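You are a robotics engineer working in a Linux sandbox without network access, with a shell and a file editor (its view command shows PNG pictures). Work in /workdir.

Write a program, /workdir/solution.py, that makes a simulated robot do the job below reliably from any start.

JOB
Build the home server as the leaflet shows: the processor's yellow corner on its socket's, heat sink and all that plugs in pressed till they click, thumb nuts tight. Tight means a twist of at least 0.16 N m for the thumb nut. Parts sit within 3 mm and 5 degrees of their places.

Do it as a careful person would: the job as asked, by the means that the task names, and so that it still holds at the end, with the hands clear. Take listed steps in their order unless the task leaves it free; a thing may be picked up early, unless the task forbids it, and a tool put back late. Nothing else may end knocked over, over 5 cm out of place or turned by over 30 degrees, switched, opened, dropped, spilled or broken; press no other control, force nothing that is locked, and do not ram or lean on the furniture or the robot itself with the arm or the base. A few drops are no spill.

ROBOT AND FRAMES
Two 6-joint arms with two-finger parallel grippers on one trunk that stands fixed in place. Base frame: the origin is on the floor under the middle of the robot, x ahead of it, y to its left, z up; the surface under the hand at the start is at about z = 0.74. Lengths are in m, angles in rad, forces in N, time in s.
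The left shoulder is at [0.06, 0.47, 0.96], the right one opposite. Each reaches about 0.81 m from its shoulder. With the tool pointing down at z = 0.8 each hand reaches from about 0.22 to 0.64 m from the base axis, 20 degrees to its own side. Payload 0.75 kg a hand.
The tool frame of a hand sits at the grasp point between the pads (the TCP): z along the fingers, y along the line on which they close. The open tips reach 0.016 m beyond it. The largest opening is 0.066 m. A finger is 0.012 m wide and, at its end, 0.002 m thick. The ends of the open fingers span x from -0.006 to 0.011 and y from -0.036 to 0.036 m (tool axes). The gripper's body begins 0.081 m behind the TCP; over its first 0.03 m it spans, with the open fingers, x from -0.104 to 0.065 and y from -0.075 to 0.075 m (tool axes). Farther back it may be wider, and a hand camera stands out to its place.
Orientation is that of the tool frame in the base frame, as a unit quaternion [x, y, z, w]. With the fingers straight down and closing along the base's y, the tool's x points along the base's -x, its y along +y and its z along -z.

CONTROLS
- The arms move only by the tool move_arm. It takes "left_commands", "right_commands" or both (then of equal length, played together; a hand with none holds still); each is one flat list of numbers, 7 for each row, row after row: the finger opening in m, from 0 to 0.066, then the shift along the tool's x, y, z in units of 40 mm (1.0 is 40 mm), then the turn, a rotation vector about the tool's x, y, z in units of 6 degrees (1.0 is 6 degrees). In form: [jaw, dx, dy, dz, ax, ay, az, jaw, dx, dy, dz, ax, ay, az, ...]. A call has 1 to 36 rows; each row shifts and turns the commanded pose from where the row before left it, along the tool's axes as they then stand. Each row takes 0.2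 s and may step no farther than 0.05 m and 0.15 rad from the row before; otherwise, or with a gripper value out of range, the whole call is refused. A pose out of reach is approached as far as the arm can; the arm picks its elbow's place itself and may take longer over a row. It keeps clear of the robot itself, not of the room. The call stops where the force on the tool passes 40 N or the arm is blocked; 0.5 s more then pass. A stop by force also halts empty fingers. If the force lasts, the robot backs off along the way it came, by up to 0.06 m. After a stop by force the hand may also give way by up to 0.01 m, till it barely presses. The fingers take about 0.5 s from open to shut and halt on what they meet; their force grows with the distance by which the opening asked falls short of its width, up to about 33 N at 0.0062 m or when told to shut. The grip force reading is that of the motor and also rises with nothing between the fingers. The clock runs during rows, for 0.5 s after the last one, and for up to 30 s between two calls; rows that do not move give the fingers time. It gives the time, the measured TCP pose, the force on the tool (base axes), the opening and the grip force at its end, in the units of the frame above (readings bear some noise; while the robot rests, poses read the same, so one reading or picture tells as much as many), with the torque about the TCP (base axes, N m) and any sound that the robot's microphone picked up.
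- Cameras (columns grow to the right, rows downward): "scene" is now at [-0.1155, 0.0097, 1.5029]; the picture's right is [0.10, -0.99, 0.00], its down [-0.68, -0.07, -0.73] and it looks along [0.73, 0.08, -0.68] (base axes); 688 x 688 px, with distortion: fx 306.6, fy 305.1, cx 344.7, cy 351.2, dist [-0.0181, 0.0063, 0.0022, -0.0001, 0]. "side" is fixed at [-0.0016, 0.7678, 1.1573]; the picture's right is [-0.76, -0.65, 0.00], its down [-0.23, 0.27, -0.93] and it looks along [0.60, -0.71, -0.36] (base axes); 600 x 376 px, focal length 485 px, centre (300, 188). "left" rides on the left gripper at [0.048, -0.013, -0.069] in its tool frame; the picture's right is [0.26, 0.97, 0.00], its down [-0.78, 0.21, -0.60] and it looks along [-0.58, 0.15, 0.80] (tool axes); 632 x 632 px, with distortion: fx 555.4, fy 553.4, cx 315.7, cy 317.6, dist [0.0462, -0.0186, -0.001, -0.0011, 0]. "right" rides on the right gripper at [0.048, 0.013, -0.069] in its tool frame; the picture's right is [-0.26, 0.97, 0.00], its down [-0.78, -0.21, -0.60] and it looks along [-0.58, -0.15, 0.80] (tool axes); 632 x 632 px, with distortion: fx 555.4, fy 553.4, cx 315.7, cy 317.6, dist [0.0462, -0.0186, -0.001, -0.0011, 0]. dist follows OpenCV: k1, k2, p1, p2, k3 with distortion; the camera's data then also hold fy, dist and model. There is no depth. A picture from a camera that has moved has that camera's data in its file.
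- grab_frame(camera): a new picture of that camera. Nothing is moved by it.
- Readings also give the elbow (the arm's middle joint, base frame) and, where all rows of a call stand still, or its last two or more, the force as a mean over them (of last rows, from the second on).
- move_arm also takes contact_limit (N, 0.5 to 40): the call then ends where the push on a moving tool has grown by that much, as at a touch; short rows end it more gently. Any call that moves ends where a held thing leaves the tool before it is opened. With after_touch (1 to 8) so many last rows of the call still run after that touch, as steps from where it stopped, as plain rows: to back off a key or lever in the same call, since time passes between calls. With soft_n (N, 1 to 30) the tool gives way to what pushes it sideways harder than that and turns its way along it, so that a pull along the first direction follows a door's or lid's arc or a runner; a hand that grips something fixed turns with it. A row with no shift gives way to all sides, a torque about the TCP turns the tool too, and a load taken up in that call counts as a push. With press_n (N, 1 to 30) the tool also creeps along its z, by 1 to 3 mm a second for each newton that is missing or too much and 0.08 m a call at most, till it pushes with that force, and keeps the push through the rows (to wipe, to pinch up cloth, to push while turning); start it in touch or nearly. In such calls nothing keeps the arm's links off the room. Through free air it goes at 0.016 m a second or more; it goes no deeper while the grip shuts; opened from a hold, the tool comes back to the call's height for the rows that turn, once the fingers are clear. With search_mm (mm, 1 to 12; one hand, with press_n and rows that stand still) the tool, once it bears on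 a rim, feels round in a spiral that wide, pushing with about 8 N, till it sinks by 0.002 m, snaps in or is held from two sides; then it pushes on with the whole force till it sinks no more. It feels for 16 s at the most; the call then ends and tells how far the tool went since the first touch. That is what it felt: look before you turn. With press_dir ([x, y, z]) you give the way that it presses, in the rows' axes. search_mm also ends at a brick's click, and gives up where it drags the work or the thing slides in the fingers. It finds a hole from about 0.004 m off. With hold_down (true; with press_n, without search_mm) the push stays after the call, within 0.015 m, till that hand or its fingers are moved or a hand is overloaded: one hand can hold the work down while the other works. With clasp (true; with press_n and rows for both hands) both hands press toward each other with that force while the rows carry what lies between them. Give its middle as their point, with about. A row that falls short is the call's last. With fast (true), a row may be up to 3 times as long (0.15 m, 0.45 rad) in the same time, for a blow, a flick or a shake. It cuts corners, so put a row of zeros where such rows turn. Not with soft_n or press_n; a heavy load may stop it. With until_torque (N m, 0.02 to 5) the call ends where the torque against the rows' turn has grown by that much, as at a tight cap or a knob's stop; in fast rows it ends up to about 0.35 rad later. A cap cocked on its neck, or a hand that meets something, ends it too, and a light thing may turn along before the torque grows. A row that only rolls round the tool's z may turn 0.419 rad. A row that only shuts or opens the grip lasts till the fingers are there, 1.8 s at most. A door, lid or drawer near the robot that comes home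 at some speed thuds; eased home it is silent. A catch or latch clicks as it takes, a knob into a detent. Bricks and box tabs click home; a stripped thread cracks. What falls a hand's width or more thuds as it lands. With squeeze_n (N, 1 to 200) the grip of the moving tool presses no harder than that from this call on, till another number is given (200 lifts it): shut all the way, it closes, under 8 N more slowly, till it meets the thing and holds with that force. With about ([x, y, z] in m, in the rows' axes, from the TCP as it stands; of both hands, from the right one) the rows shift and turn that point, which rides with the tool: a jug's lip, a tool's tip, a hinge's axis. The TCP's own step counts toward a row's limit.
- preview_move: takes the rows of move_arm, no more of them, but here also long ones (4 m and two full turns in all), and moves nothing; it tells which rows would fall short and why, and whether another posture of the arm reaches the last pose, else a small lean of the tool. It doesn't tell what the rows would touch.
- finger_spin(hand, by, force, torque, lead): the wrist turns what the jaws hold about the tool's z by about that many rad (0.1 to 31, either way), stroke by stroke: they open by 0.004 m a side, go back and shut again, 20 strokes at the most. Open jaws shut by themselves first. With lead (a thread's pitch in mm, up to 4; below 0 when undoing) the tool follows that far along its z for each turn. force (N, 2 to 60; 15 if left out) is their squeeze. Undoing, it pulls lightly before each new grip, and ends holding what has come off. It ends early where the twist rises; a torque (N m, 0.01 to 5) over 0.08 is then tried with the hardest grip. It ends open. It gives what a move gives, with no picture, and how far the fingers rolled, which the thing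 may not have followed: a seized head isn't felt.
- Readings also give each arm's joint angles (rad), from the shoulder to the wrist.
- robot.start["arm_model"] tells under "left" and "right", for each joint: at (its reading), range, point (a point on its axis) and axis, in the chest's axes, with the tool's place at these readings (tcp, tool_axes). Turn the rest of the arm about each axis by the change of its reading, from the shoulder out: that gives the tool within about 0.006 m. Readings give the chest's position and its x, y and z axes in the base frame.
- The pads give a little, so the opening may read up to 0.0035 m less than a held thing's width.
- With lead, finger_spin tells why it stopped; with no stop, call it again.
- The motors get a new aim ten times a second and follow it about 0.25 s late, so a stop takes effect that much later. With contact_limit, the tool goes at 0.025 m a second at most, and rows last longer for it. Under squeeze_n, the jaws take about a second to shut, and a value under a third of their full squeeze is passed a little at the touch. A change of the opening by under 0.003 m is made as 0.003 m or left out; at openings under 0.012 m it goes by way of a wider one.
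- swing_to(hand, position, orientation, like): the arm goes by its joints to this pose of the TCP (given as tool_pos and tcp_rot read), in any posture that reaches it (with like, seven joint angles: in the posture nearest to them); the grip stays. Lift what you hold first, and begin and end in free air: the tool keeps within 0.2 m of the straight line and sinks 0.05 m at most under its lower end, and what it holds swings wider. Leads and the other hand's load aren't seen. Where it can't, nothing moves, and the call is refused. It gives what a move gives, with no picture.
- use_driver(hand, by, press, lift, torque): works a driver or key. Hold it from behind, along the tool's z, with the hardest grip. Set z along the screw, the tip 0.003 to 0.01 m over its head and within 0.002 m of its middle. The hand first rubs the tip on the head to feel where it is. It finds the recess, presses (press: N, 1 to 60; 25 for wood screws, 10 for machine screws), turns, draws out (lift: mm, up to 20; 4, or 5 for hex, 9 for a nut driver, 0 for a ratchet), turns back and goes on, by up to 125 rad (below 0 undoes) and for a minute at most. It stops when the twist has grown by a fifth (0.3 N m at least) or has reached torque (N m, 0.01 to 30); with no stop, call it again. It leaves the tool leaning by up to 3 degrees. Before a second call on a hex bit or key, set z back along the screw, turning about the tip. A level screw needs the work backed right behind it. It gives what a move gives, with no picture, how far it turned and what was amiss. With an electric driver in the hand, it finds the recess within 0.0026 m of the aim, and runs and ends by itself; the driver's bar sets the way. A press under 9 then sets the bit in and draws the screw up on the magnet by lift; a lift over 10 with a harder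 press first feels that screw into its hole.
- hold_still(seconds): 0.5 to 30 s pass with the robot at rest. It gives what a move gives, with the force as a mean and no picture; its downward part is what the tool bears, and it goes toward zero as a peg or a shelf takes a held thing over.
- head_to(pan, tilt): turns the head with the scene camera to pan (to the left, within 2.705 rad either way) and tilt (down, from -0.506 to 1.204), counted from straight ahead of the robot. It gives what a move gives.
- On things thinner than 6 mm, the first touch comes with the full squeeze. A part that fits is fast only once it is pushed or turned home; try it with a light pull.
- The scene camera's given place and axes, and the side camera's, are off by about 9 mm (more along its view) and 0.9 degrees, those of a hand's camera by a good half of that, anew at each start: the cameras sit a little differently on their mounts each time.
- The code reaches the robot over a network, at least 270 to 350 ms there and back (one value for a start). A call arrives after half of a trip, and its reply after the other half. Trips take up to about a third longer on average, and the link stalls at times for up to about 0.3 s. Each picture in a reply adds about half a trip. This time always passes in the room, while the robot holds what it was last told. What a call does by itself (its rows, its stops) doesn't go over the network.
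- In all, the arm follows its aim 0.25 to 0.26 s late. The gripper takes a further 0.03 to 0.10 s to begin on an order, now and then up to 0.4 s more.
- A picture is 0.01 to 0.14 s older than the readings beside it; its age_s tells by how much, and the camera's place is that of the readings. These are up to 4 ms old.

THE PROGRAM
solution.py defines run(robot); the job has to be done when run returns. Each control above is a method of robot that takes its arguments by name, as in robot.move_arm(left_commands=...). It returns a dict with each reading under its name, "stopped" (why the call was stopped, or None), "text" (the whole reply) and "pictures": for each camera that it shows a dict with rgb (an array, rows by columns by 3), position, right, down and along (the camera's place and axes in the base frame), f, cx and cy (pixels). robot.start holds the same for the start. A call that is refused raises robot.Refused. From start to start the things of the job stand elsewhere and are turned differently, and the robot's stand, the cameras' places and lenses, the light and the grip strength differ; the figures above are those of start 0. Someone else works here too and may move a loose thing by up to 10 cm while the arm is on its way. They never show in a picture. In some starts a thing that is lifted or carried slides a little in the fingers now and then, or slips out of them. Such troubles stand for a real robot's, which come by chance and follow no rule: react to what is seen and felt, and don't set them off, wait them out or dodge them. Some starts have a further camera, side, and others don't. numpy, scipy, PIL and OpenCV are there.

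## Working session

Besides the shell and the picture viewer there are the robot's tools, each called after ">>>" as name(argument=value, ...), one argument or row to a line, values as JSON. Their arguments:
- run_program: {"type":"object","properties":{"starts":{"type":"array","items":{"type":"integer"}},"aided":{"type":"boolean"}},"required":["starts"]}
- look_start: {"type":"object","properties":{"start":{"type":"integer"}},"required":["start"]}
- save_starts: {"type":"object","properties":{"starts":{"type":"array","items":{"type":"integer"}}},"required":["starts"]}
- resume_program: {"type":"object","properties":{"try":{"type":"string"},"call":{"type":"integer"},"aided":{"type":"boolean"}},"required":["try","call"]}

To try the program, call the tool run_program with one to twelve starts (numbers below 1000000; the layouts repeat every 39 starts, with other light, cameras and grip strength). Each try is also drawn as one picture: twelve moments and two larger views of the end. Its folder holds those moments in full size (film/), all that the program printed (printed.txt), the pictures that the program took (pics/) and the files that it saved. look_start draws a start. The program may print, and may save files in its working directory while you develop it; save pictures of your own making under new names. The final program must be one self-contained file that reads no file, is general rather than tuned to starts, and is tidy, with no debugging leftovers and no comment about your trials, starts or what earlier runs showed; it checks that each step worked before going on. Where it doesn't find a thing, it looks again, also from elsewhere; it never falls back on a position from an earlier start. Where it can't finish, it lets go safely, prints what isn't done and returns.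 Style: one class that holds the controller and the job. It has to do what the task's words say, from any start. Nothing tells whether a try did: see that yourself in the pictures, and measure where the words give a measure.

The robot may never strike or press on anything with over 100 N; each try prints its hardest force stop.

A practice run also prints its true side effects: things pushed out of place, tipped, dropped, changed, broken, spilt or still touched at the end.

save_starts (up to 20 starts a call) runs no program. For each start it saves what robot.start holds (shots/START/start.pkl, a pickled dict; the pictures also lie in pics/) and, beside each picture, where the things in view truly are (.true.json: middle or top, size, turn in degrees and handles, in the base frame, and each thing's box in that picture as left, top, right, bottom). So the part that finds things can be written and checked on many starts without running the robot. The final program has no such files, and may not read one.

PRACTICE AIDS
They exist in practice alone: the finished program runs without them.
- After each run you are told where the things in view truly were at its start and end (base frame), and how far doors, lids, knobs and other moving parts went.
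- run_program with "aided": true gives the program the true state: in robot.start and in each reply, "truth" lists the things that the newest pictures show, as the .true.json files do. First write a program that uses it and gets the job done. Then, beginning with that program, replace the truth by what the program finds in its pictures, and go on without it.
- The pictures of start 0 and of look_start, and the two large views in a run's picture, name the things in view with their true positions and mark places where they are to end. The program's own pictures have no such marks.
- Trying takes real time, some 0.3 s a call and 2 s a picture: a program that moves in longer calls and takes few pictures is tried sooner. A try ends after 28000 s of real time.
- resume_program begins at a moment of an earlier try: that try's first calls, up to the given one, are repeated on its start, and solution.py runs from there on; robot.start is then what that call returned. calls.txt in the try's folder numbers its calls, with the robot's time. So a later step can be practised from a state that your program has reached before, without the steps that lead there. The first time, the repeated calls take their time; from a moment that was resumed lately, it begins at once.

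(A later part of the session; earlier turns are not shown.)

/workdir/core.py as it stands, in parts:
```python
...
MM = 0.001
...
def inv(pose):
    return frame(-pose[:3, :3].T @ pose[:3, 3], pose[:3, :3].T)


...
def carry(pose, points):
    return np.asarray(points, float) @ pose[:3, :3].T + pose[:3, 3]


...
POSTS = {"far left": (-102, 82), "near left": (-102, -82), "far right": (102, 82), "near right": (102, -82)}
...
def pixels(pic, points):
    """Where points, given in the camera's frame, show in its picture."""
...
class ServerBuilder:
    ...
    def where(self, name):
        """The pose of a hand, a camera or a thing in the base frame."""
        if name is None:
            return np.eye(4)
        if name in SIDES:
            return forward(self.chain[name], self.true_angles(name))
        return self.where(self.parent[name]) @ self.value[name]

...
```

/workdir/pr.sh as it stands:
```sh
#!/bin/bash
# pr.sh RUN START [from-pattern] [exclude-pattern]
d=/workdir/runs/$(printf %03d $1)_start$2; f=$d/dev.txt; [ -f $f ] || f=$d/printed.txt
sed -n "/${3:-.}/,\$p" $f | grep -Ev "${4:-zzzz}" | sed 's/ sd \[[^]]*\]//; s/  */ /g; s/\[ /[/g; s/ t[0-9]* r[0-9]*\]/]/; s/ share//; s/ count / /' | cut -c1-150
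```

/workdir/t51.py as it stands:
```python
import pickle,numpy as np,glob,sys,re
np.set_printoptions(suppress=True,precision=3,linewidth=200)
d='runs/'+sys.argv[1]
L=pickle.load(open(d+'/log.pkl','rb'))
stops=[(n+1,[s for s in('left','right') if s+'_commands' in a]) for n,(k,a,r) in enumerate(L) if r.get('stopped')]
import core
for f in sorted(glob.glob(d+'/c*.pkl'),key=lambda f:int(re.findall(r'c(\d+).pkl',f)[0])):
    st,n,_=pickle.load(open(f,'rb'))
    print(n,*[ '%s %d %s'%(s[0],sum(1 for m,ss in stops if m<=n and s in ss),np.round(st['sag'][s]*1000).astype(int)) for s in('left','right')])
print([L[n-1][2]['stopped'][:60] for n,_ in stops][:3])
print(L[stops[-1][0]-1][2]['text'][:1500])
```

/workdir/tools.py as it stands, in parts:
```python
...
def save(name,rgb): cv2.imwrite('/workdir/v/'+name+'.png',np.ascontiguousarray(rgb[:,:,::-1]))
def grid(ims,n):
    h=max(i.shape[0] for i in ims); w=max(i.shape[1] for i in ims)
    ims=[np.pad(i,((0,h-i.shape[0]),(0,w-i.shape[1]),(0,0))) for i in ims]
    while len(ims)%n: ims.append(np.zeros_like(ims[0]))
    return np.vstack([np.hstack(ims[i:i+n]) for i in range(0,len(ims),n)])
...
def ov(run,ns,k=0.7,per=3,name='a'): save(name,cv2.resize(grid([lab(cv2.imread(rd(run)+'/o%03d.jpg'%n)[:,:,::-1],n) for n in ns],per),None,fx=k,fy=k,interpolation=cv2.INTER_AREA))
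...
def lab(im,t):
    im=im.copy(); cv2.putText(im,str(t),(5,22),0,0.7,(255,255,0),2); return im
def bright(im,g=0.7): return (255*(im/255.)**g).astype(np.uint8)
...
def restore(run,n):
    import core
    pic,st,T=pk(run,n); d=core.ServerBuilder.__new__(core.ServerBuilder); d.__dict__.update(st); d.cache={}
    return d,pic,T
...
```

```bash
cd /workdir && python3 -c "
from tools import *
ov((41,185),[132,135,136,139],0.8,2)
"; cat t52.py; sed -n 80,140p tools.py
```

```text
import pickle,numpy as np,core
from core import *
np.set_printoptions(suppress=True,precision=3,linewidth=200)
st,n,_=pickle.load(open('runs/040_start160/c057.pkl','rb'))
d=ServerBuilder.__new__(ServerBuilder); d.__dict__.update(st); d.cache={}
tray=d.where('cover tray'); print(tray[:3,3], d.table_edge, d.where('chassis')[:3,3])
work=d.work_place(list(PARTS),0.365,0.008); print(work[:3,3], inner_rim(tray,-1))
class D(ServerBuilder):
    def shove(s,name,*goals):
        print('shove',name,[g[:3,3] for g in goals])
        path=[s.where(name)]
        for start, goal in itertools.pairwise((path[0], *goals)):
            span = apart(goal, start)
            count = int((norm(span[:2]) + 0.13 * abs(span[5])) / 0.018) + 1
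            path += [between(start, goal, k / count) for k in range(1, count + 1)]
        side='right'
        riders = [part for part in PARTS if s.parent[part] == name]
        room, passing = (s.clearance(side, points[points[:, 2] > TABLE_Z + 0.015], 0.014) for points in (s.obstacles(), s.obstacles(ignore=[name, *riders])))
        for grip,cost in handles_of(name):
            if round(grip[1,3]*100)%3==0:
              ap=[path[0] @ grip @ frame((0, 0, -back)) for back in (0, 0.025, 0.05)]
              print(grip[:3,3],grip[:3,0],[None if (q:=s.solve(side,p@grip)) is None else round(ease_of(s.chain[side],q),2) for p in path[::2]],np.array([room(p) for p in ap]),'%.2f'%s.merit(side,ap,room))
        print(s.value['clear cover'])
        print(s.holds_on(side,name,path,0.014))
        raise SystemExit
d.__class__=D
d.make_room(work[1,3]-0.124,work[1,3]+0.124)
    import core
    im=cv2.resize(bright(p['rgb'],g),None,fx=k,fy=k,interpolation=cv2.INTER_CUBIC)
    if 'edges' in f:
        for (u,v),h in zip((core.pixels(p,core.carry(f['pose'],f['edges']['points']))+0.5)*k-0.5,f['hit']): cv2.circle(im,(int(u*16),int(v*16)),14,(0,255,255) if h>0.4 else (255,0,0),-1,cv2.LINE_AA,4)
    return im
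def around(p,f,k=2,g=0.6,m=20,size=None):
    import core
    uv=core.pixels(p,core.carry(f['pose'],f['edges']['points'])); a=np.maximum(uv.min(0)-m,0).astype(int); b=(uv.max(0)+m).astype(int)
    if size: k=size/(b-a).max()
    return overlay(p,f,g,k)[int(a[1]*k):int(b[1]*k),int(a[0]*k):int(b[0]*k)]
def wire(p,blocks,pose,k=4,g=0.6,m=15,size=None,color=(0,255,255)):
    import core, itertools
    segs=[]
    for b in blocks:
        if b['round']:
            c=(b['low']+b['high'])/2; r=(b['high']-b['low'])[0]/2; a=np.linspace(0,2*np.pi,25)
            for z in (b['low'][2],b['high'][2]): segs.append(np.c_[c[0]+r*np.cos(a),c[1]+r*np.sin(a),np.full(25,z)])
        else:
            C=np.array(list(itertools.product(*zip(b['low'],b['high']))))
            segs+=[np.linspace(C[i],C[j],5) for i in range(8) for j in range(i) if bin(i^j).count('1')==1]
    U=[core.pixels(p,core.carry(pose,s/1000)) for s in segs]; A=np.concatenate(U); h,w=p['rgb'].shape[:2]
    a=np.clip(A.min(0)-m,0,[w-40,h-40]).astype(int); b=np.clip(A.max(0)+m,a+30,[w,h]).astype(int)
    if size: k=size/(b-a).max()
    im=cv2.resize(bright(p['rgb'][a[1]:b[1],a[0]:b[0]],g),None,fx=k,fy=k,interpolation=cv2.INTER_CUBIC); raw=im.copy()
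    for u in U: cv2.polylines(im,[(((u-a+0.5)*k-0.5)*16).astype(np.int32)],False,color,1,cv2.LINE_AA,4)
    return im,raw
```

View /workdir/v/a.png

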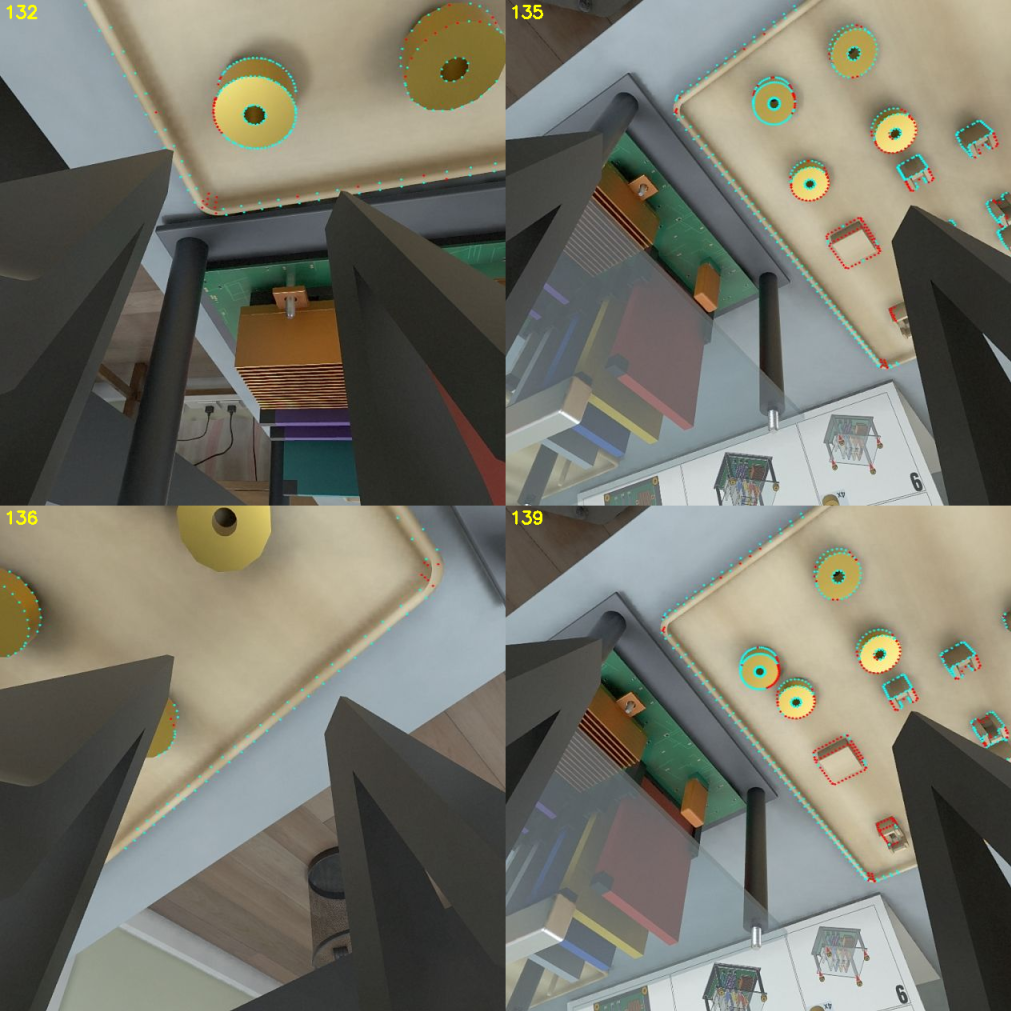

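```bash
cd /workdir && for d in runs/03[5-9]_* runs/04*; do grep -H "SITS processor" $d/dev.txt | sed 's/runs\///; s/\/dev.txt:[^S]*/ /; s/  */ /g'; done; echo; for d in runs/04*; do echo "$d $(grep -A2 'SITS clear cover' $d/dev.txt | grep SITS | sed 's/.*SITS clear cover//; s/  */ /g' | tr '\n' ' ')"; done
```

```text
036_start6 SITS processor True [ 0.5 0.3 1.4 0.3 -2.7 1.4]
037_start102 SITS processor True [-0.1 0.1 -0.0 -0.2 0.8 -0.1]
038_start127 SITS processor True [-0.2 -0.2 0.1 0.5 0.0 0.1]
038_start129 SITS processor False [-0.6 -1.5 1.5 -3.2 0.4 -2.3]
038_start129 SITS processor False [-0.6 -1.5 1.5 -3.4 0.4 -2.4]
038_start129 SITS processor True [ 0.1 0.0 -0.1 0.1 -0.1 0.1]
038_start145 SITS processor False [-1.1 2.1 0.6 1.8 1.9 0.1]
038_start145 SITS processor False [-1.1 2.1 0.5 1.9 2.0 0.0]
038_start145 SITS processor True [ 0.4 0.1 -0.1 -0.5 -0.2 0.2]
039_start123 SITS processor True [-0.3 -0.0 -0.0 -0.0 0.2 0.2]
039_start130 SITS processor True [-0.1 -0.3 -0.1 -0.1 0.2 0.3]
039_start132 SITS processor True [-0.2 -0.3 0.0 -0.7 0.1 0.2]
039_start135 SITS processor False [-0.3 -1.5 1.8 -0.8 0.0 -1.4]
039_start135 SITS processor False [-0.4 -1.6 1.8 -1.3 -0.0 -1.3]
039_start135 SITS processor False [ 4.4 -0.4 2.3 -1.0 0.7 -1.8]
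039_start135 SITS processor False [ 4.5 -0.5 2.2 -0.8 0.5 -1.7]
039_start135 SITS processor True [ 0.2 -0.3 -0.3 0.2 -0.5 -0.3]
039_start142 SITS processor True [-0.3 -0.2 0.1 -0.1 0.2 -0.3]
039_start144 SITS processor True [ 0.1 -0.2 0.0 -0.1 0.2 -0.3]
039_start150 SITS processor True [ 0.2 -0.1 -0.2 0.1 -0.3 -0.7]
039_start153 SITS processor True [-0.1 -0.3 0.1 0.1 0.4 0.3]
040_start156 SITS processor True [-0.1 -0.0 -0.1 0.0 0.0 -0.2]
040_start157 SITS processor True [-0.2 0.1 0.2 0.0 0.1 0.4]
040_start158 SITS processor True [-0.0 -0.2 -0.2 0.1 0.2 0.4]
040_start159 SITS processor True [-0.1 -0.0 0.1 -0.1 -0.0 0.2]
040_start161 SITS processor True [-0.2 -0.0 0.2 0.1 0.1 -0.2]
040_start163 SITS processor True [ 0.1 -0.3 0.2 0.1 0.1 -0.2]
040_start164 SITS processor True [-0.0 -0.4 -0.2 -0.0 0.1 0.2]
040_start165 SITS processor True [-0.1 0.3 0.1 -0.0 0.1 0.1]
040_start171 SITS processor True [-0.1 -0.2 -0.1 -0.0 0.2 0.1]
040_start174 SITS processor True [-0.0 -0.2 -0.3 -0.0 0.1 -0.1]
040_start183 SITS processor True [-0.3 0.1 0.0 -0.1 0.1 -0.3]
041_start167 SITS processor True [-0.6 -0.3 0.1 -0.0 -0.1 -0.1]
041_start170 SITS processor True [ 0.0 0.2 -0.2 -0.1 0.1 -0.3]
041_start172 SITS processor True [ 0.1 -0.3 -0.0 0.0 0.2 -0.2]
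041_start175 SITS processor True [0.1 0.1 0.2 0.0 0.1 0.2]
041_start176 SITS processor True [-0.4 0.1 0.2 0.0 0.1 0.2]
041_start177 SITS processor True [ 1.2 0.1 -0.2 -0.4 -1.1 1.2]
041_start178 SITS processor True [ 0.5 -0.1 -0.2 0.0 -0.0 0.2]
041_start182 SITS processor True [-0.0 -0.2 -0.2 -0.1 0.1 -0.3]
041_start185 SITS processor True [-0.1 -0.1 -0.2 -0.0 0.1 -0.0]
041_start186 SITS processor False [-1.2 -0.4 3.1 0.3 1.0 0.5]
041_start186 SITS processor False [-1.4 -0.4 3.0 0.5 1.6 0.6]
041_start186 SITS processor True [-0.2 0.3 0.2 -0.0 -0.1 -0.0]
041_start194 SITS processor True [-0.1 -0.0 0.1 -0.0 0.2 -0.1]
041_start199 SITS processor True [ 0.2 0.2 -0.1 0.0 -0.0 -0.4]

runs/040_start156  True [-0.6 -0.8 0.4 0.2 -0.1 -0.0] 
runs/040_start157  True [ 0.6 0.0 -0.3 0.4 -0.9 -0.2] 
runs/040_start158  True [ 1.4 0.6 0.6 -0.5 0.2 0.3] 
runs/040_start159  True [ 0.3 1.6 0.4 -0.4 0.2 -0.1] 
runs/040_start160 
runs/040_start161  True [-0.7 -0.5 0.8 0.3 -0.1 -0.1] 
runs/040_start163  True [-0.2 -1.4 0.4 0.6 -0.3 0.3] 
runs/040_start164  True [-1.6 -0.1 0.3 0.3 -0.3 0.0] 
runs/040_start165  True [-1.0 -0.6 0.7 0.1 0.5 0.3] 
runs/040_start171  True [ 0.0 0.2 1.6 0.2 0.7 -0.1] 
runs/040_start174  True [-1.5 -1.3 2.2 -0.4 0.4 0.5] 
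runs/040_start183  True [-0.5 0.8 -0.4 -0.4 0.3 -0.4] 
runs/041_start167  True [-2.1 -0.6 0.8 0.1 -0.1 0.1] 
runs/041_start170  True [ 0.5 0.1 -0.9 0.3 -0.4 -0.4] 
runs/041_start172  True [-0.7 0.8 -0.6 -0.5 0.3 -0.1] 
runs/041_start175  True [-1.0 -0.8 0.9 0.2 -0.1 -0.1] 
runs/041_start176  True [-1.1 -0.2 0.2 0.2 -0.1 0.2] 
runs/041_start177 
runs/041_start178  True [ 0.2 -1.7 1.4 -0.2 -0.3 -0.1] 
runs/041_start182  True [ 0.3 -1.6 2.1 0.2 -0.2 0.0] 
runs/041_start185  True [ 0.3 -1.0 -0.7 -0.5 0.4 0.1] 
runs/041_start186  True [ 0.6 1.0 0.8 -0.3 0.1 -0.1] 
runs/041_start194  True [-0.5 0.3 -0.4 -0.3 0.3 -0.2] 
runs/041_start199  True [0.1 1.0 1.7 0.4 0.2 0.2] 
```

```bash
cd /workdir && ./pr.sh 41 182 "MARK install clear cover" | head -50; ls runs/041_start182 | grep -v '^[opc][0-9]'; ./pr.sh 41 177 "MARK install processor" | head -40
```

```text
[660] MARK install clear cover
[661] GRIP right clear cover merit 1.66 [-2.2 0.0 24.2] tilt 6
[663] pic 136 right cover tray 0.84 18 move [0.8 -3.2 -0.7 -0.1 -0.0 0.0]
[663] pic 136 right clear cover 0.43 90 move [0.4 0.2 -0.1 -0.1 0.2 0.4]
[663] pic 136 right clear cover 0.56 116 move [0.5 0.3 -0.1 -0.1 0.2 1.1]
[664] settle 1 [-4.5 1.0 -29.8 0.3 0.4 0.7] -> [1.1 0.4 -0.2 -0.2 -0.2 0.3]
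[666] settle 1 [0.6 2.3 0.3 -0.1 -0.4 0.5] -> [0.9 0.0 0.8 -0.1 -0.1 -0.0]
[671] pic 137 left chassis 0.50 252 move [-0.3 0.6 -0.2 -0.0 0.0 0.1]
[672] pic 138 right chassis 0.46 166 move [0.1 -1.6 -0.8 -0.1 -0.2 0.6]
[673] pic 139 left chassis 0.51 242 move [0.2 0.1 -0.0 -0.0 -0.0 -0.0]
[673] pic 139 left clear cover 0.66 224 move [-1.8 -0.9 -1.1 -0.1 0.4 -0.6]
[673] pic 139 left clear cover 0.68 227 move [-2.2 -0.7 -1.5 0.1 -0.2 -0.8]
[673] pic 139 left clear cover 0.68 227 move [-2.2 -0.7 -1.5 0.1 -0.2 -0.8]
[678] settle 5 [4.7 -1.7 0.3 0.1 -0.6 0.7] -> [1.8 -0.8 -0.8 -0.3 0.3 -0.3]
[679] pic 140 right chassis 0.48 159 move [-0.1 -0.1 -0.2 0.0 -0.0 0.1]
[680] pic 141 left chassis 0.54 264 move [-0.2 0.2 -0.3 -0.0 0.0 -0.0]
[680] pic 141 left clear cover 0.66 217 move [-0.1 0.1 0.3 0.0 -0.1 0.1]
[680] pic 141 left clear cover 0.68 224 move [-0.6 0.1 0.2 0.1 -0.5 -0.1]
[680] pic 141 left clear cover 0.68 224 move [-0.6 0.1 0.2 0.1 -0.5 -0.1]
[682] settle 2 [1.4 -0.4 -4.4 -0.2 0.3 -0.3] -> [0.3 0.1 -0.8 -0.1 0.9 0.1]
[683] bear [0. 0. 0.] F [9.2 10.7 -0.9] [-0.8 0.2 13.3 1.0 0.3 -0.1] gap 13.5
[684] bear [-0. -0. -4.] F [-0.7 0.9 1.7] [0.3 -2.1 3.7 -0.1 0.2 0.1] gap 13.5
[685] bear [-0. -0. -3.] F [-4.3 -4.1 8.3] [0.4 -2.0 2.0 -0.1 0.2 0.1] gap 13.5
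[686] bear [-0. -0. -6.] F [-5.5 -5.5 10.4] [0.4 -1.9 2.0 -0.0 0.3 0.1] gap 13.5
[690] pic 142 left chassis 0.51 269 move [0.2 0.1 0.2 0.0 -0.0 -0.1]
[690] pic 142 left clear cover 0.75 367 move [0.3 -1.7 0.1 0.2 -0.2 0.0]
[690] SITS clear cover True [0.3 -1.6 2.1 0.2 -0.2 0.0]
[690] MARK install far right thumb nut
[691] GRIP left far right thumb nut merit 0.94 [0.0 0.0 19.0] tilt 0
[693] pic 143 left parts tray 0.67 148 move [-1.2 -0.5 -0.2 0.0 0.0 0.1]
[693] pic 143 left far right thumb nut 0.59 55 move [-0.0 0.1 -0.0 -0.0 0.0 0.0]
[693] pic 143 left far right thumb nut 0.59 55 move [-0.0 0.1 -0.0 -0.0 0.0 0.0]
[694] settle 1 [1.2 0.4 -29.7 0.2 0.4 0.5] -> [1.4 -0.8 -0.6 -0.5 -0.1 -0.2]
[696] settle 1 [0.4 1.3 -2.0 -0.0 -0.1 -0.0] -> [-0.2 -0.2 0.2 -0.3 -0.0 -0.0]
[700] pic 144 left chassis 0.61 233 move [0.3 -0.4 -0.1 0.0 0.0 -0.1]
[700] pic 144 left far right thumb nut 0.74 51 move [-0.4 -0.4 -0.3 -0.0 0.0 0.0]
[700] pic 144 left far right thumb nut 0.76 53 move [-0.4 -0.5 -0.2 -0.1 0.1 0.0]
[700] pic 144 left far right thumb nut 0.76 53 move [-0.4 -0.5 -0.2 -0.1 0.1 0.0]
[701] settle 1 [-0.2 -0.4 -7.0 -0.3 -0.4 0.2] -> [0.2 -0.3 -0.2 -0.2 -0.3 0.3]
[702] bear [-0. -0. -2.] F [4.8 -6.8 9.3] [-0.3 -0.6 1.4 -0.4 0.0 0.0] gap 23.8
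[706] GRIP right far right thumb nut merit 0.94 [0.0 0.0 19.0] tilt 0
[708] pic 145 right chassis 0.45 171 move [-0.5 1.0 0.2 0.0 0.0 -0.1]
[708] pic 145 right far right thumb nut 0.72 67 move [-0.2 -0.8 0.7 0.0 0.0 0.0]
[709] settle 1 [4.2 1.1 -17.4 0.9 -0.5 -0.4] -> [0.2 -0.4 -1.3 0.3 0.7 -0.1]
[715] settle 5 [0.4 1.0 -2.2 0.1 -0.1 0.2] -> [-0.4 -0.1 1.2 0.2 -0.3 -0.0]
[720] pic 146 left chassis 0.79 155 move [0.6 -1.0 0.1 -0.1 -0.0 0.0]
[721] pic 147 right chassis 0.50 93 move [-1.4 1.7 0.4 0.1 0.1 -0.1]
[721] pic 147 right far right thumb nut 0.77 48 move [-0.4 -0.3 0.5 -0.0 0.0 -0.0]
[721] pic 147 right far right thumb nut 0.77 48 move [-0.3 -0.3 0.7 -0.0 -0.0 -0.0]
[721] pic 147 right far right thumb nut 0.75 47 move [-0.3 -0.3 0.7 -0.0 -0.0 -0.0]
calls.txt
dev.txt
film
film.png
log.pkl
pics
printed.txt
solution.py
[35] MARK install processor
[35] MARK shove chassis
[36] HOLD chassis 7 of 7 left [-102.2 -81.9 62.2] tilt 40 right [102.2 -81.9 62.2] tilt 40 goal [444.0 80.0] -90.0
[38] pic 13 left chassis 0.74 180 move [0.7 -0.3 0.5 0.1 -0.1 0.2]
[39] settle 1 [-11.3 -16.4 -11.7 -0.9 -0.4 -0.3] -> [-0.0 -0.9 1.5 -0.1 -0.1 -0.0]
[40] settle 0 [-1.1 0.8 -1.4 -0.0 -0.0 -0.2] -> [-1.1 0.8 -1.4 -0.0 -0.0 -0.2]
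[42] pic 14 right chassis 0.80 277 move [-1.1 1.3 0.8 0.2 -0.1 -0.4]
[43] settle 1 [1.9 22.1 -8.2 1.3 -1.4 -0.2] -> [0.8 0.4 0.2 -0.0 -0.1 -0.1]
[44] settle 0 [-0.8 -0.0 0.2 -0.0 0.1 -0.2] -> [-0.8 -0.0 0.2 -0.0 0.1 -0.2]
[46] haul left pull [0. 0.] F [5.1 0.4 4.3] gap 5.8 at [458.9 181.2 792.6]
[46] haul right pull [0. 0.] F [-4. -6.3 4.7] gap 5.4 at [454.1 -16.4 793.6]
[47] haul left pull [-2.1 1.4] F [18.3 -8.4 -9. ] gap 5.8 at [446.8 179.9 793.2]
[47] haul right pull [-1.6 -1.4] F [16.7 11.9 -9.8] gap 5.4 at [444.9 -17.4 793.7]
[48] haul left pull [-2.7 2. ] F [15.7 -8.1 -8.5] gap 5.8 at [426.3 179.5 793.2]
[48] haul right pull [-2.2 -1.6] F [14.9 12.2 -10.2] gap 5.8 at [426.8 -18.4 793.6]
[49] haul left pull [-3. 2.2] F [14.6 -6.7 -8.5] gap 5.8 at [409.2 180.3 793.3]
[49] haul right pull [-2.4 -1.8] F [14.7 12.4 -10.1] gap 5.8 at [409.2 -17.4 793.6]
[50] haul left pull [-2.9 2.1] F [14. -7.5 -8. ] gap 5.8 at [391.6 180.3 793.4]
[50] haul right pull [-2.3 -1.6] F [14.1 12.1 -10.9] gap 5.8 at [392.5 -17.7 793.8]
[51] haul left pull [-3.2 2.1] F [14.8 -7. -9.4] gap 5.8 at [376.2 180.6 793.4]
[51] haul right pull [-2.3 -1.8] F [10.9 8.8 -10. ] gap 5.4 at [377.4 -17.3 793.7]
[61] pic 15 scene chassis 0.87 991 move [0.1 0.8 -0.0 -0.0 0.1 0.4]
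[61] POS chassis [445.4 79.8 739.7] yaw -89.7 tilt 0.0
[62] GRIP left processor merit -1.18 [-3.0 0.0 13.0] tilt 0
[64] pic 16 left parts tray 0.78 274 move [-0.5 0.9 0.1 0.2 0.0 -0.0]
[64] pic 16 left processor 0.74 83 move [-0.1 -0.0 -0.1 -0.0 -0.0 -0.1]
[65] settle 1 [4.7 -0.8 -17.8 -0.4 -0.8 -0.0] -> [0.2 0.3 -0.8 -0.2 -0.2 -0.1]
[68] settle 2 [0.5 1.6 -3.6 0.2 0.1 -0.2] -> [0.1 -0.4 0.5 -0.0 0.3 -0.0]
[72] pic 17 right chassis 0.76 544 move [-0.9 -0.9 -0.1 0.1 -0.0 -0.2]
[74] pic 18 left chassis 0.71 72 move [0.2 0.1 0.3 0.0 -0.0 0.0]
[74] pic 18 left processor 0.91 71 move [-0.9 0.4 0.2 0.1 0.2 -0.1]
[74] pic 18 left processor 0.92 71 move [-0.9 0.4 0.1 0.0 0.4 -0.1]
[74] pic 18 left processor 0.92 71 move [-0.9 0.4 0.1 0.0 0.4 -0.1]
[77] settle 3 [1.2 -2.1 -3.6 -0.4 -0.3 0.1] -> [0.1 -0.4 -1.2 0.5 0.0 0.0]
[78] pic 19 left chassis 0.70 70 move [0.1 0.1 -0.0 0.0 -0.0 -0.0]
[78] pic 19 left processor 0.91 70 move [-0.1 0.1 -0.1 0.0 0.1 -0.1]
[78] pic 19 left processor 0.92 71 move [-0.1 0.1 -0.2 0.0 0.3 -0.1]
[78] pic 19 left processor 0.92 71 move [-0.1 0.1 -0.2 0.0 0.3 -0.1]
[82] settle 4 [-0.1 0.5 -3.8 0.5 0.1 0.2] -> [0.1 0.3 0.2 0.1 -0.6 -0.1]
[83] bear [0. 0. 0.] F [-5.7 5.1 2.9] [0.9 0.4 6.6 -0.5 -0.2 0.1] gap 34.7
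```

```bash
cd /workdir && ls runs/041_start182/pics | sed -n '275,290p'; ls runs/041_start182/film; python3 -c "
from tools import *
import core
from core import *
out=[]
for run,n in (((41,182),142),((41,182),146),((41,182),147)):
    d,pic,T=restore(run,n)
    cam=inv(d.where(pic['camera']))
    best=[]
    for nm,p in POSTS.items():
        q=carry(cam@d.where('chassis'),np.array([*p,128])*MM); uv=pixels(pic,q)
        if (uv>30).all() and (uv<600).all(): best.append((q[2],uv))
    for z,uv in sorted(best,key=lambda b:b[0])[:2]:
        r=int(0.022*555/z); x,y=int(uv[0]),int(uv[1])
        c=pic['rgb'][max(y-r,0):y+r,max(x-r,0):x+r]
        out.append(lab(cv2.resize(bright(c,0.6),(400,400),interpolation=cv2.INTER_CUBIC),n))
save('a',grid(out,3))
"
```

```text
699_left.json
699_left.png
700_left.json
700_left.png
704_left.json
704_left.png
712_left.json
712_left.png
718_left.json
718_left.png
721_right.json
721_right.png
729_left.json
729_left.png
730_right.json
730_right.png
00_0s.png
01_62s.png
02_139s.png
03_216s.png
04_324s.png
05_481s.png
06_749s.png
07_922s.png
08_1124s.png
09_1392s.png
10_1902s.png
11_2083s.png
```

View /workdir/v/a.png

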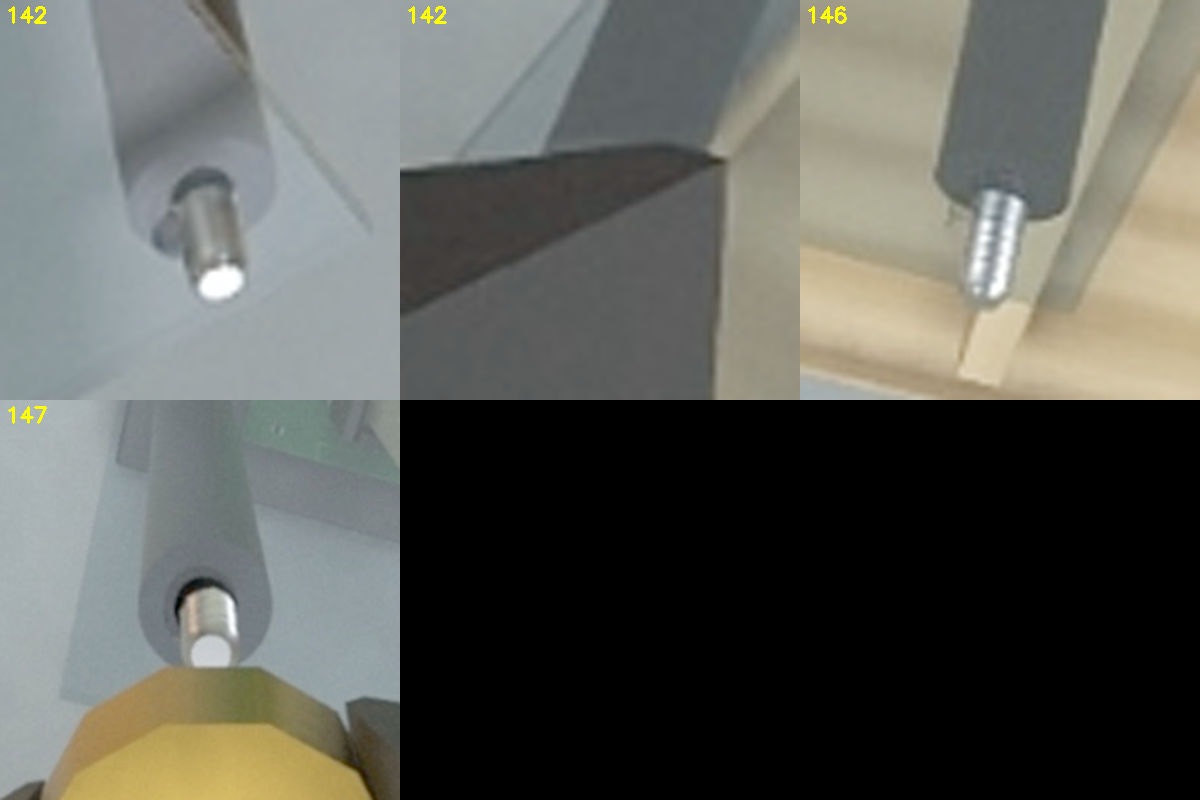

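```bash
cd /workdir && ./pr.sh 41 170 "MARK install grey drive" " pic " | head -50; ./pr.sh 41 167 "MARK install clear cover" | head -30; python3 t51.py 041_start175 | tail -12
```

```text
[310] MARK install grey drive
[310] GRIP left grey drive merit 1.43 [-0.0 1.6 99.2] tilt 16
[314] settle 2 [5.9 -1.1 -32.8 -0.1 0.6 -0.1] -> [0.3 0.4 0.4 -0.5 -0.1 0.3]
[315] settle 0 [-0.5 1.2 -0.9 0.1 0.3 0.2] -> [-0.5 1.2 -0.9 0.1 0.3 0.2]
[324] settle 2 [0.9 -2.6 -1.4 -0.5 -0.3 0.4] -> [-0.5 -1.0 -1.6 0.1 -0.1 0.1]
[331] settle 5 [-0.2 -0.9 -4.2 0.0 -0.1 0.1] -> [0.5 -0.7 -1.7 0.3 -0.4 -0.2]
[332] bear [0. 0. 0.] F [11.6 -19.3 0.2] [2.9 0.8 31.3 0.0 -0.9 -0.1] gap 6.0
[333] bear [-0. -0. -4.] F [4.6 -8.6 -1.2] [-0.7 -1.3 31.2 -0.3 -0.1 -0.4] gap 6.0
[334] bear [2. 0. -4.] F [10.5 -14. 1.2] [-5.8 7.2 30.3 0.0 -0.3 0.2] gap 6.0
[343] settle 5 [-5.7 -4.5 -9.6 1.2 0.7 -0.3] -> [0.7 -0.7 2.7 -0.6 -0.2 -0.0]
[350] settle 5 [1.3 -0.6 -0.2 -0.8 -0.3 -0.1] -> [-0.0 2.6 0.7 -0.2 0.1 0.4]
[351] bear [0. 0. 0.] F [-6. 11. -0.2] [0.0 0.6 28.8 0.2 0.7 0.3] gap 6.0
[352] bear [-0. -0. -4.] F [-3. 6.2 3.2] [0.3 0.0 28.2 0.1 0.5 0.7] gap 6.0
[353] bear [2. 0. -4.] F [-5.2 9.8 -1.3] [0.5 -1.4 21.7 -0.2 0.9 0.9] gap 6.0
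[354] bear [-0. -0. -3.] F [13.2 -21.7 -0.8] [-0.0 -1.3 6.8 -0.1 0.1 0.5] gap 6.0
[355] bear [-0. -0. -10.] F [4.5 -6.4 0.2] [-0.8 -1.6 3.6 -0.2 0.1 0.4] gap 6.0
[356] bear [-0. -0. -18.] F [9.9 -16.2 10.3] [-0.7 -1.5 1.9 -0.3 -0.2 0.5] gap 6.0
[357] bear [-0. -0. -25.] F [9. -14.5 14.6] [-0.7 -1.5 1.8 -0.2 -0.2 0.4] gap 6.0
[358] bear [3. 0. -25.] F [6.2 -10.6 13.4] [-0.2 -1.5 1.5 -0.2 -0.6 0.0] gap 6.0
[359] bear [-0. -0. -31.] F [13.8 -22.1 18.9] [-0.1 -1.5 1.4 -0.2 -0.6 0.0] gap 6.0
[360] bear [-0. -0. -31.] F [12.7 -20.4 19.6] [-0.1 -1.6 1.4 -0.2 -0.7 -0.0] gap 6.0
[364] SITS grey drive True [0.3 -0.1 1.7 -0.4 -0.1 0.3]
Trouble: the grey drive has not clicked
[364] REGROUP grey drive
[364] MARK regroup
[374] MARK install grey drive
[375] GRIP left grey drive merit 1.64 [-0.0 1.1 98.8] tilt 24
[379] settle 2 [10.4 -1.3 -25.5 -0.1 -0.3 0.5] -> [-0.5 -1.2 3.2 -0.3 0.6 -0.3]
[381] settle 1 [-0.7 2.7 -3.4 0.6 0.2 -0.0] -> [-0.4 1.3 -0.8 0.1 -0.0 0.0]
[383] bear [-0. -0. -10.] F [3.2 -8.4 13.2] [-0.0 -0.1 1.4 -0.0 0.3 0.3] gap 6.0
 !heard 384 snap
[384] bear [-0. -0. -18.] F [2.8 -6.2 17.9] [-0.6 -0.0 0.6 0.1 0.4 0.5] gap 6.0
[385] bear [-0. -0. -23.] F [1.2 -3.8 21.6] [-0.4 0.1 0.4 0.2 0.3 0.4] gap 6.0
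[389] SITS grey drive True [0.3 -0.1 0.7 -0.3 -0.0 0.4]
[389] MARK install blue drive
[389] GRIP left blue drive merit 0.86 [0.0 2.3 99.3] tilt 8
[393] settle 2 [2.0 -2.7 -34.3 -0.1 1.1 0.1] -> [0.9 -0.9 2.4 -0.3 0.0 0.2]
[395] settle 1 [-0.9 0.7 -2.6 0.1 0.4 0.1] -> [-0.0 -0.2 0.6 -0.1 0.1 -0.0]
[403] settle 1 [1.5 -1.5 -13.1 0.7 0.1 -0.1] -> [1.1 -1.7 -1.6 1.0 0.3 0.1]
[406] settle 1 [1.3 -1.7 -4.4 1.0 0.1 -0.0] -> [0.3 -2.1 -1.6 1.1 0.3 -0.1]
[407] bear [0. 0. 0.] F [11.8 -18. 0.9] [-0.6 0.8 27.8 0.6 -1.2 -0.0] gap 6.0
[408] bear [-0. -0. -4.] F [-9.4 12. 0.2] [-2.2 -1.1 14.2 -0.6 0.3 -0.0] gap 6.0
[409] bear [-0. -0. -3.] F [5.7 -9.3 9.8] [-0.5 -0.7 1.0 -0.8 0.3 -0.1] gap 6.0
 !heard 410 snap
[410] bear [-0. -0. -10.] F [3.2 -4.7 17.4] [-0.1 -1.1 0.0 -0.7 0.2 0.0] gap 6.0
[411] bear [-0. -0. -15.] F [5.5 -9.3 22.6] [0.1 -0.7 -0.1 -0.5 0.1 -0.1] gap 6.0
[415] SITS blue drive True [-0.1 -0.4 0.3 -0.3 0.1 -0.0]
[415] MARK install yellow drive
[415] GRIP left yellow drive merit 0.91 [0.0 3.0 99.0] tilt 0
[419] settle 2 [-5.0 0.1 -33.0 0.0 0.7 0.2] -> [1.2 0.1 2.7 0.2 0.1 0.2]
[687] MARK install clear cover
[688] GRIP right clear cover merit 1.66 [-2.2 0.0 24.2] tilt 6
[690] pic 130 right cover tray 0.81 18 move [1.2 1.0 -0.4 -0.0 -0.0 0.0]
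[690] pic 130 right clear cover 0.32 77 move [-0.4 0.1 -0.3 -0.0 -0.1 0.2]
[690] pic 130 right clear cover 0.43 103 move [-0.4 0.2 -0.3 0.0 -0.1 0.4]
Trouble: the clear cover is not where it was
[690] REGROUP clear cover
[690] MARK regroup
[695] pic 131 scene chassis 0.76 547 move [0.8 -0.4 0.8 -0.0 -0.0 -0.1]
[697] pic 132 left chassis 0.71 373 move [1.5 0.4 0.3 -0.1 -0.0 0.0]
[700] pic 133 right cover tray 0.82 112 move [1.9 -1.2 -0.6 -0.1 -0.1 0.1]
[700] pic 133 right clear cover 0.77 548 move [0.5 -0.3 0.0 0.0 0.0 -0.3]
[700] MARK install clear cover
[700] GRIP right clear cover merit 1.66 [-2.2 0.0 24.2] tilt 6
[702] pic 134 right cover tray 0.80 16 move [-1.3 0.7 0.2 0.0 0.0 -0.1]
[702] pic 134 right clear cover 0.56 155 move [0.1 0.3 0.0 0.0 0.0 0.3]
[702] pic 134 right clear cover 0.56 153 move [0.1 0.3 0.0 0.0 0.0 0.3]
[703] settle 1 [1.8 3.5 -27.3 -0.1 -0.2 0.1] -> [-0.1 1.4 -2.3 -0.3 -0.6 0.6]
[708] settle 4 [-2.3 3.1 0.2 0.0 -0.1 0.6] -> [0.2 0.1 0.9 0.4 0.3 -0.1]
[713] pic 135 left chassis 0.47 232 move [-1.4 -0.6 -0.7 -0.1 0.1 -0.0]
[713] pic 135 left chassis 0.47 230 move [-1.4 -0.6 -0.6 -0.1 0.0 -0.0]
[713] pic 135 left chassis 0.48 240 move [-0.1 -0.1 0.1 -0.1 0.0 0.0]
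[713] pic 135 left chassis 0.47 228 move [8.3 16.8 0.1 -0.0 -0.0 7.4]
[713] pic 135 left chassis 0.48 241 move [1.3 10.3 0.1 -0.0 0.0 -7.6]
[713] pic 135 left chassis 0.20 86 move [2.2 -4.7 -0.9 0.0 0.0 2.5]
[713] HUNT 135 chassis False 
[714] pic 136 right chassis 0.50 179 move [0.9 -1.3 -0.9 -0.0 -0.2 0.3]
[715] pic 137 left chassis 0.47 229 move [-0.0 0.2 0.2 -0.0 -0.0 0.0]
[715] pic 137 left clear cover 0.64 206 move [-1.1 -0.9 -0.2 -0.0 -0.2 0.1]
[715] pic 137 left clear cover 0.64 209 move [-1.2 -0.9 -0.2 -0.0 -0.2 0.0]
right_force: [0.2, 0.4, -0.7]
right_moment: [-0.01, -0.02, 0.0]
right_finger_gap: 0.066
right_grip_force: 0.1
right_joint angles: [0.635, 0.752, 0.0, 0.784, 0.562, 1.227, -1.047]
right_elbow: [0.26, -0.3229, 1.1382]
left joints allow a turn about the tool's z of: [1.222, -4.887]
chest position: [-0.0002, -0.0, 0.9599]
chest axes: [[1.0, 0.0, 0.0], [0.0, 1.0, 0.0], [0.0, 0.0, 1.0]]
head pan, tilt: [0.031, 0.731]
stops so far: 1
stopped in row 29 (left hand): the torque grew by the amount asked; the commanded pose is now the measured one
```

```bash
cd /workdir && for s in 170 175 186; do ./pr.sh 41 $s "MARK tidy" " pic |settle" | cut -c1-130 | head -24; echo; done
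```

```text
[996] MARK tidy
[996] MARK shove chassis
[998] HOLD chassis 6 of 6 left [-102.2 82.1 62.2] tilt 40 right [102.2 82.1 62.2] tilt 40 goal [364.5 -65.0] -89.9
[1014] haul left pull [0. 0.] F [-4.5 2.6 2.5] gap 13.4 at [445.7 117.4 793.5]
[1014] haul right pull [0. 0.] F [6.8 4. -0.1] gap 13.4 at [445.1 -82.0 795.1]
[1015] haul left pull [1.2 -2.9] F [-18.1 16.2 10.1] gap 13.4 at [449.4 110.4 793.1]
[1015] haul right pull [-1.3 -3. ] F [19.1 16.1 -2.4] gap 13.4 at [441.7 -88.6 795.2]
[1016] haul left pull [0.2 -4.1] F [-12.8 15.9 6.5] gap 13.6 at [456.2 94.0 793.0]
[1016] haul right pull [-0.9 -5.1] F [16.3 17.6 -1.9] gap 13.6 at [435.9 -103.9 795.4]
[1017] haul left pull [-1.6 -4.8] F [-6.7 16.9 4.6] gap 13.6 at [459.9 78.5 792.8]
[1017] haul right pull [0.4 -7.3] F [9.8 19.7 -1.2] gap 13.8 at [431.5 -117.8 795.4]
[1018] haul left pull [-3.9 -4.9] F [-2.5 12.6 1.5] gap 13.6 at [461.3 60.9 792.7]
[1018] haul right pull [2.6 -8.9] F [6.9 21.1 -1.1] gap 13.8 at [429.4 -134.6 795.6]
[1019] haul left pull [-5.8 -4.5] F [4.2 11.6 0.5] gap 12.2 at [457.1 40.1 792.8]
[1019] haul right pull [4.4 -10.6] F [5.1 23.1 -0.1] gap 13.8 at [431.9 -152.2 795.8]
 !call 1020 move_arm stopped in row 3 (right hand): the arm was blocked; the commanded pose is now the measured one
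[1026] TRAVEL risk 0.22
[1029] POS chassis [362.6 -52.4 740.7] yaw -95.3 tilt 0.2
[1029] MARK shove parts tray
[1029] HOLD parts tray 7 of 7 left [-128.2 13.0 22.0] tilt 0 goal [420.0 211.4] -90.8
[1035] haul left pull [0. 0.] F [-2.3 -0.4 3.6] gap 3.6 at [423.2 407.5 753.1]
[1036] haul left pull [0.1 -0.8] F [-9.2 3.3 5.7] gap 3.6 at [424.1 397.4 753.1]
[1037] haul left pull [-0.2 -0.5] F [-8.9 3.9 0.2] gap 3.6 at [425.6 378.9 753.3]
[1038] haul left pull [-0.7 -0.7] F [-8.5 4.3 4. ] gap 3.6 at [427.0 367.6 753.5]

[1103] MARK tidy
[1103] MARK shove parts tray
[1105] HOLD parts tray 5 of 5 left [-128.2 13.0 22.0] tilt 0 goal [529.0 312.4] -83.8
[1115] haul left pull [0. 0.] F [-11.3 0.2 1.8] gap 3.5 at [522.4 485.0 756.7]
[1116] haul left pull [0.2 -0.5] F [-11.7 1.8 1.7] gap 3.5 at [522.6 473.7 756.7]
[1117] haul left pull [-0.4 -0.6] F [-11. 2.4 2.4] gap 3.5 at [524.9 456.2 756.4]
[1118] haul left pull [-0.8 -1.1] F [-10.5 3. 4.1] gap 3.5 at [525.2 443.9 756.8]
[1124] POS parts tray [530.1 312.3 742.2] yaw -83.8 tilt 0.1
[1124] MARK shove cover tray
[1125] HOLD cover tray 10 of 10 right [128.2 13.0 22.0] tilt 0 goal [522.9 -253.7] -87.2
[1131] haul right pull [0. 0.] F [-0.3 -1.2 5.3] gap 3.5 at [459.4 -442.6 754.6]
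[1132] haul right pull [-0.9 0.2] F [-10.7 -3. 3.3] gap 3.5 at [462.2 -427.9 754.6]
[1133] haul right pull [-1.2 0.6] F [-8.7 -3.6 4.6] gap 3.5 at [461.5 -412.8 754.7]
[1134] haul right pull [-1.4 0.5] F [-9.7 -3.2 3.3] gap 3.5 at [461.3 -395.0 754.5]
[1135] haul right pull [-1.4 0.4] F [-9.6 -3.7 3.2] gap 3.5 at [461.4 -378.4 754.4]
[1136] haul right pull [-0.6 -0.2] F [-11.3 -1.5 5.8] gap 3.5 at [474.8 -375.5 754.4]
[1137] haul right pull [0.1 -0.4] F [-12.8 -1.5 4.8] gap 3.5 at [491.1 -376.9 754.6]
[1138] haul right pull [-0.3 -0.5] F [-10.8 -2.2 4.5] gap 3.5 at [509.5 -378.7 754.4]
[1139] haul right pull [0.2 -0.5] F [-13. -2.4 5.3] gap 3.5 at [523.3 -378.8 754.4]
[1145] POS cover tray [523.2 -252.4 740.5] yaw -86.9 tilt 0.1
The server is built.
[1145] end {'move_arm': 1391, 'grab_frame': 200} cpu 241

[960] MARK tidy
[960] MARK shove chassis
[962] HOLD chassis 5 of 5 left [-102.2 82.1 62.2] tilt 40 right [102.2 82.1 62.2] tilt 40 goal [398.0 -63.2] -89.2
[977] haul left pull [0. 0.] F [-4.3 2.5 2.6] gap 13.4 at [477.4 97.5 793.7]
[977] haul right pull [0. 0.] F [1.8 0.5 1.6] gap 13.8 at [478.8 -101.1 793.6]
[978] haul left pull [1.6 -2.9] F [-16.9 14.9 7.7] gap 13.4 at [480.4 91.9 793.5]
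[978] haul right pull [-1.6 -3. ] F [16.3 11.8 -9.5] gap 13.8 at [475.9 -106.4 793.8]
[979] haul left pull [1.2 -4.6] F [-14. 15.4 6.3] gap 13.4 at [487.0 77.7 793.3]
[979] haul right pull [-1.4 -5.1] F [13.2 14.8 -9.2] gap 13.4 at [469.5 -119.7 793.8]
[980] haul left pull [-0.6 -5.3] F [-11.5 18.1 3.2] gap 13.4 at [492.0 63.3 793.0]
[980] haul right pull [-0.4 -7.4] F [8.3 16.5 -6.8] gap 13.4 at [465.6 -132.1 794.0]
[981] haul left pull [-3.2 -4.5] F [-2.4 13.6 1.6] gap 11.8 at [492.2 43.9 792.8]
[981] haul right pull [1.1 -9.7] F [4.9 20. -6. ] gap 13.4 at [463.8 -146.0 794.0]
 !call 982 move_arm stopped in row 3 (right hand): the arm was blocked; the commanded pose is now the measured one
[991] POS chassis [396.8 -41.9 740.9] yaw -97.4 tilt 0.0
[991] MARK shove chassis
[992] HOLD chassis 4 of 4 left [-102.2 82.0 62.2] tilt 40 right [102.2 82.1 62.2] tilt 40 goal [398.0 -63.2] -89.2
[1003] haul left pull [0. 0.] F [0.4 2.6 3.7] gap 13.8 at [491.0 48.3 793.3]
[1003] haul right pull [0. 0.] F [5.4 0.9 2.6] gap 13.4 at [463.7 -148.9 794.7]
[1004] haul left pull [-0.6 0.1] F [15.5 -9.2 -5.7] gap 13.4 at [491.1 48.3 793.4]
[1004] haul right pull [1.1 -0. ] F [-15.2 -4. 4.1] gap 13.8 at [463.8 -148.9 794.7]
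[1005] haul left pull [-2. 0.2] F [17.1 -8.9 -7.5] gap 13.4 at [491.3 48.3 793.4]
[1005] haul right pull [3.3 -0. ] F [-21.2 -6. 6.4] gap 13.8 at [464.2 -149.2 794.7]
[1006] haul left pull [-3.2 -0.5] F [21.2 -7.7 -8.2] gap 13.4 at [490.4 49.6 793.2]
```

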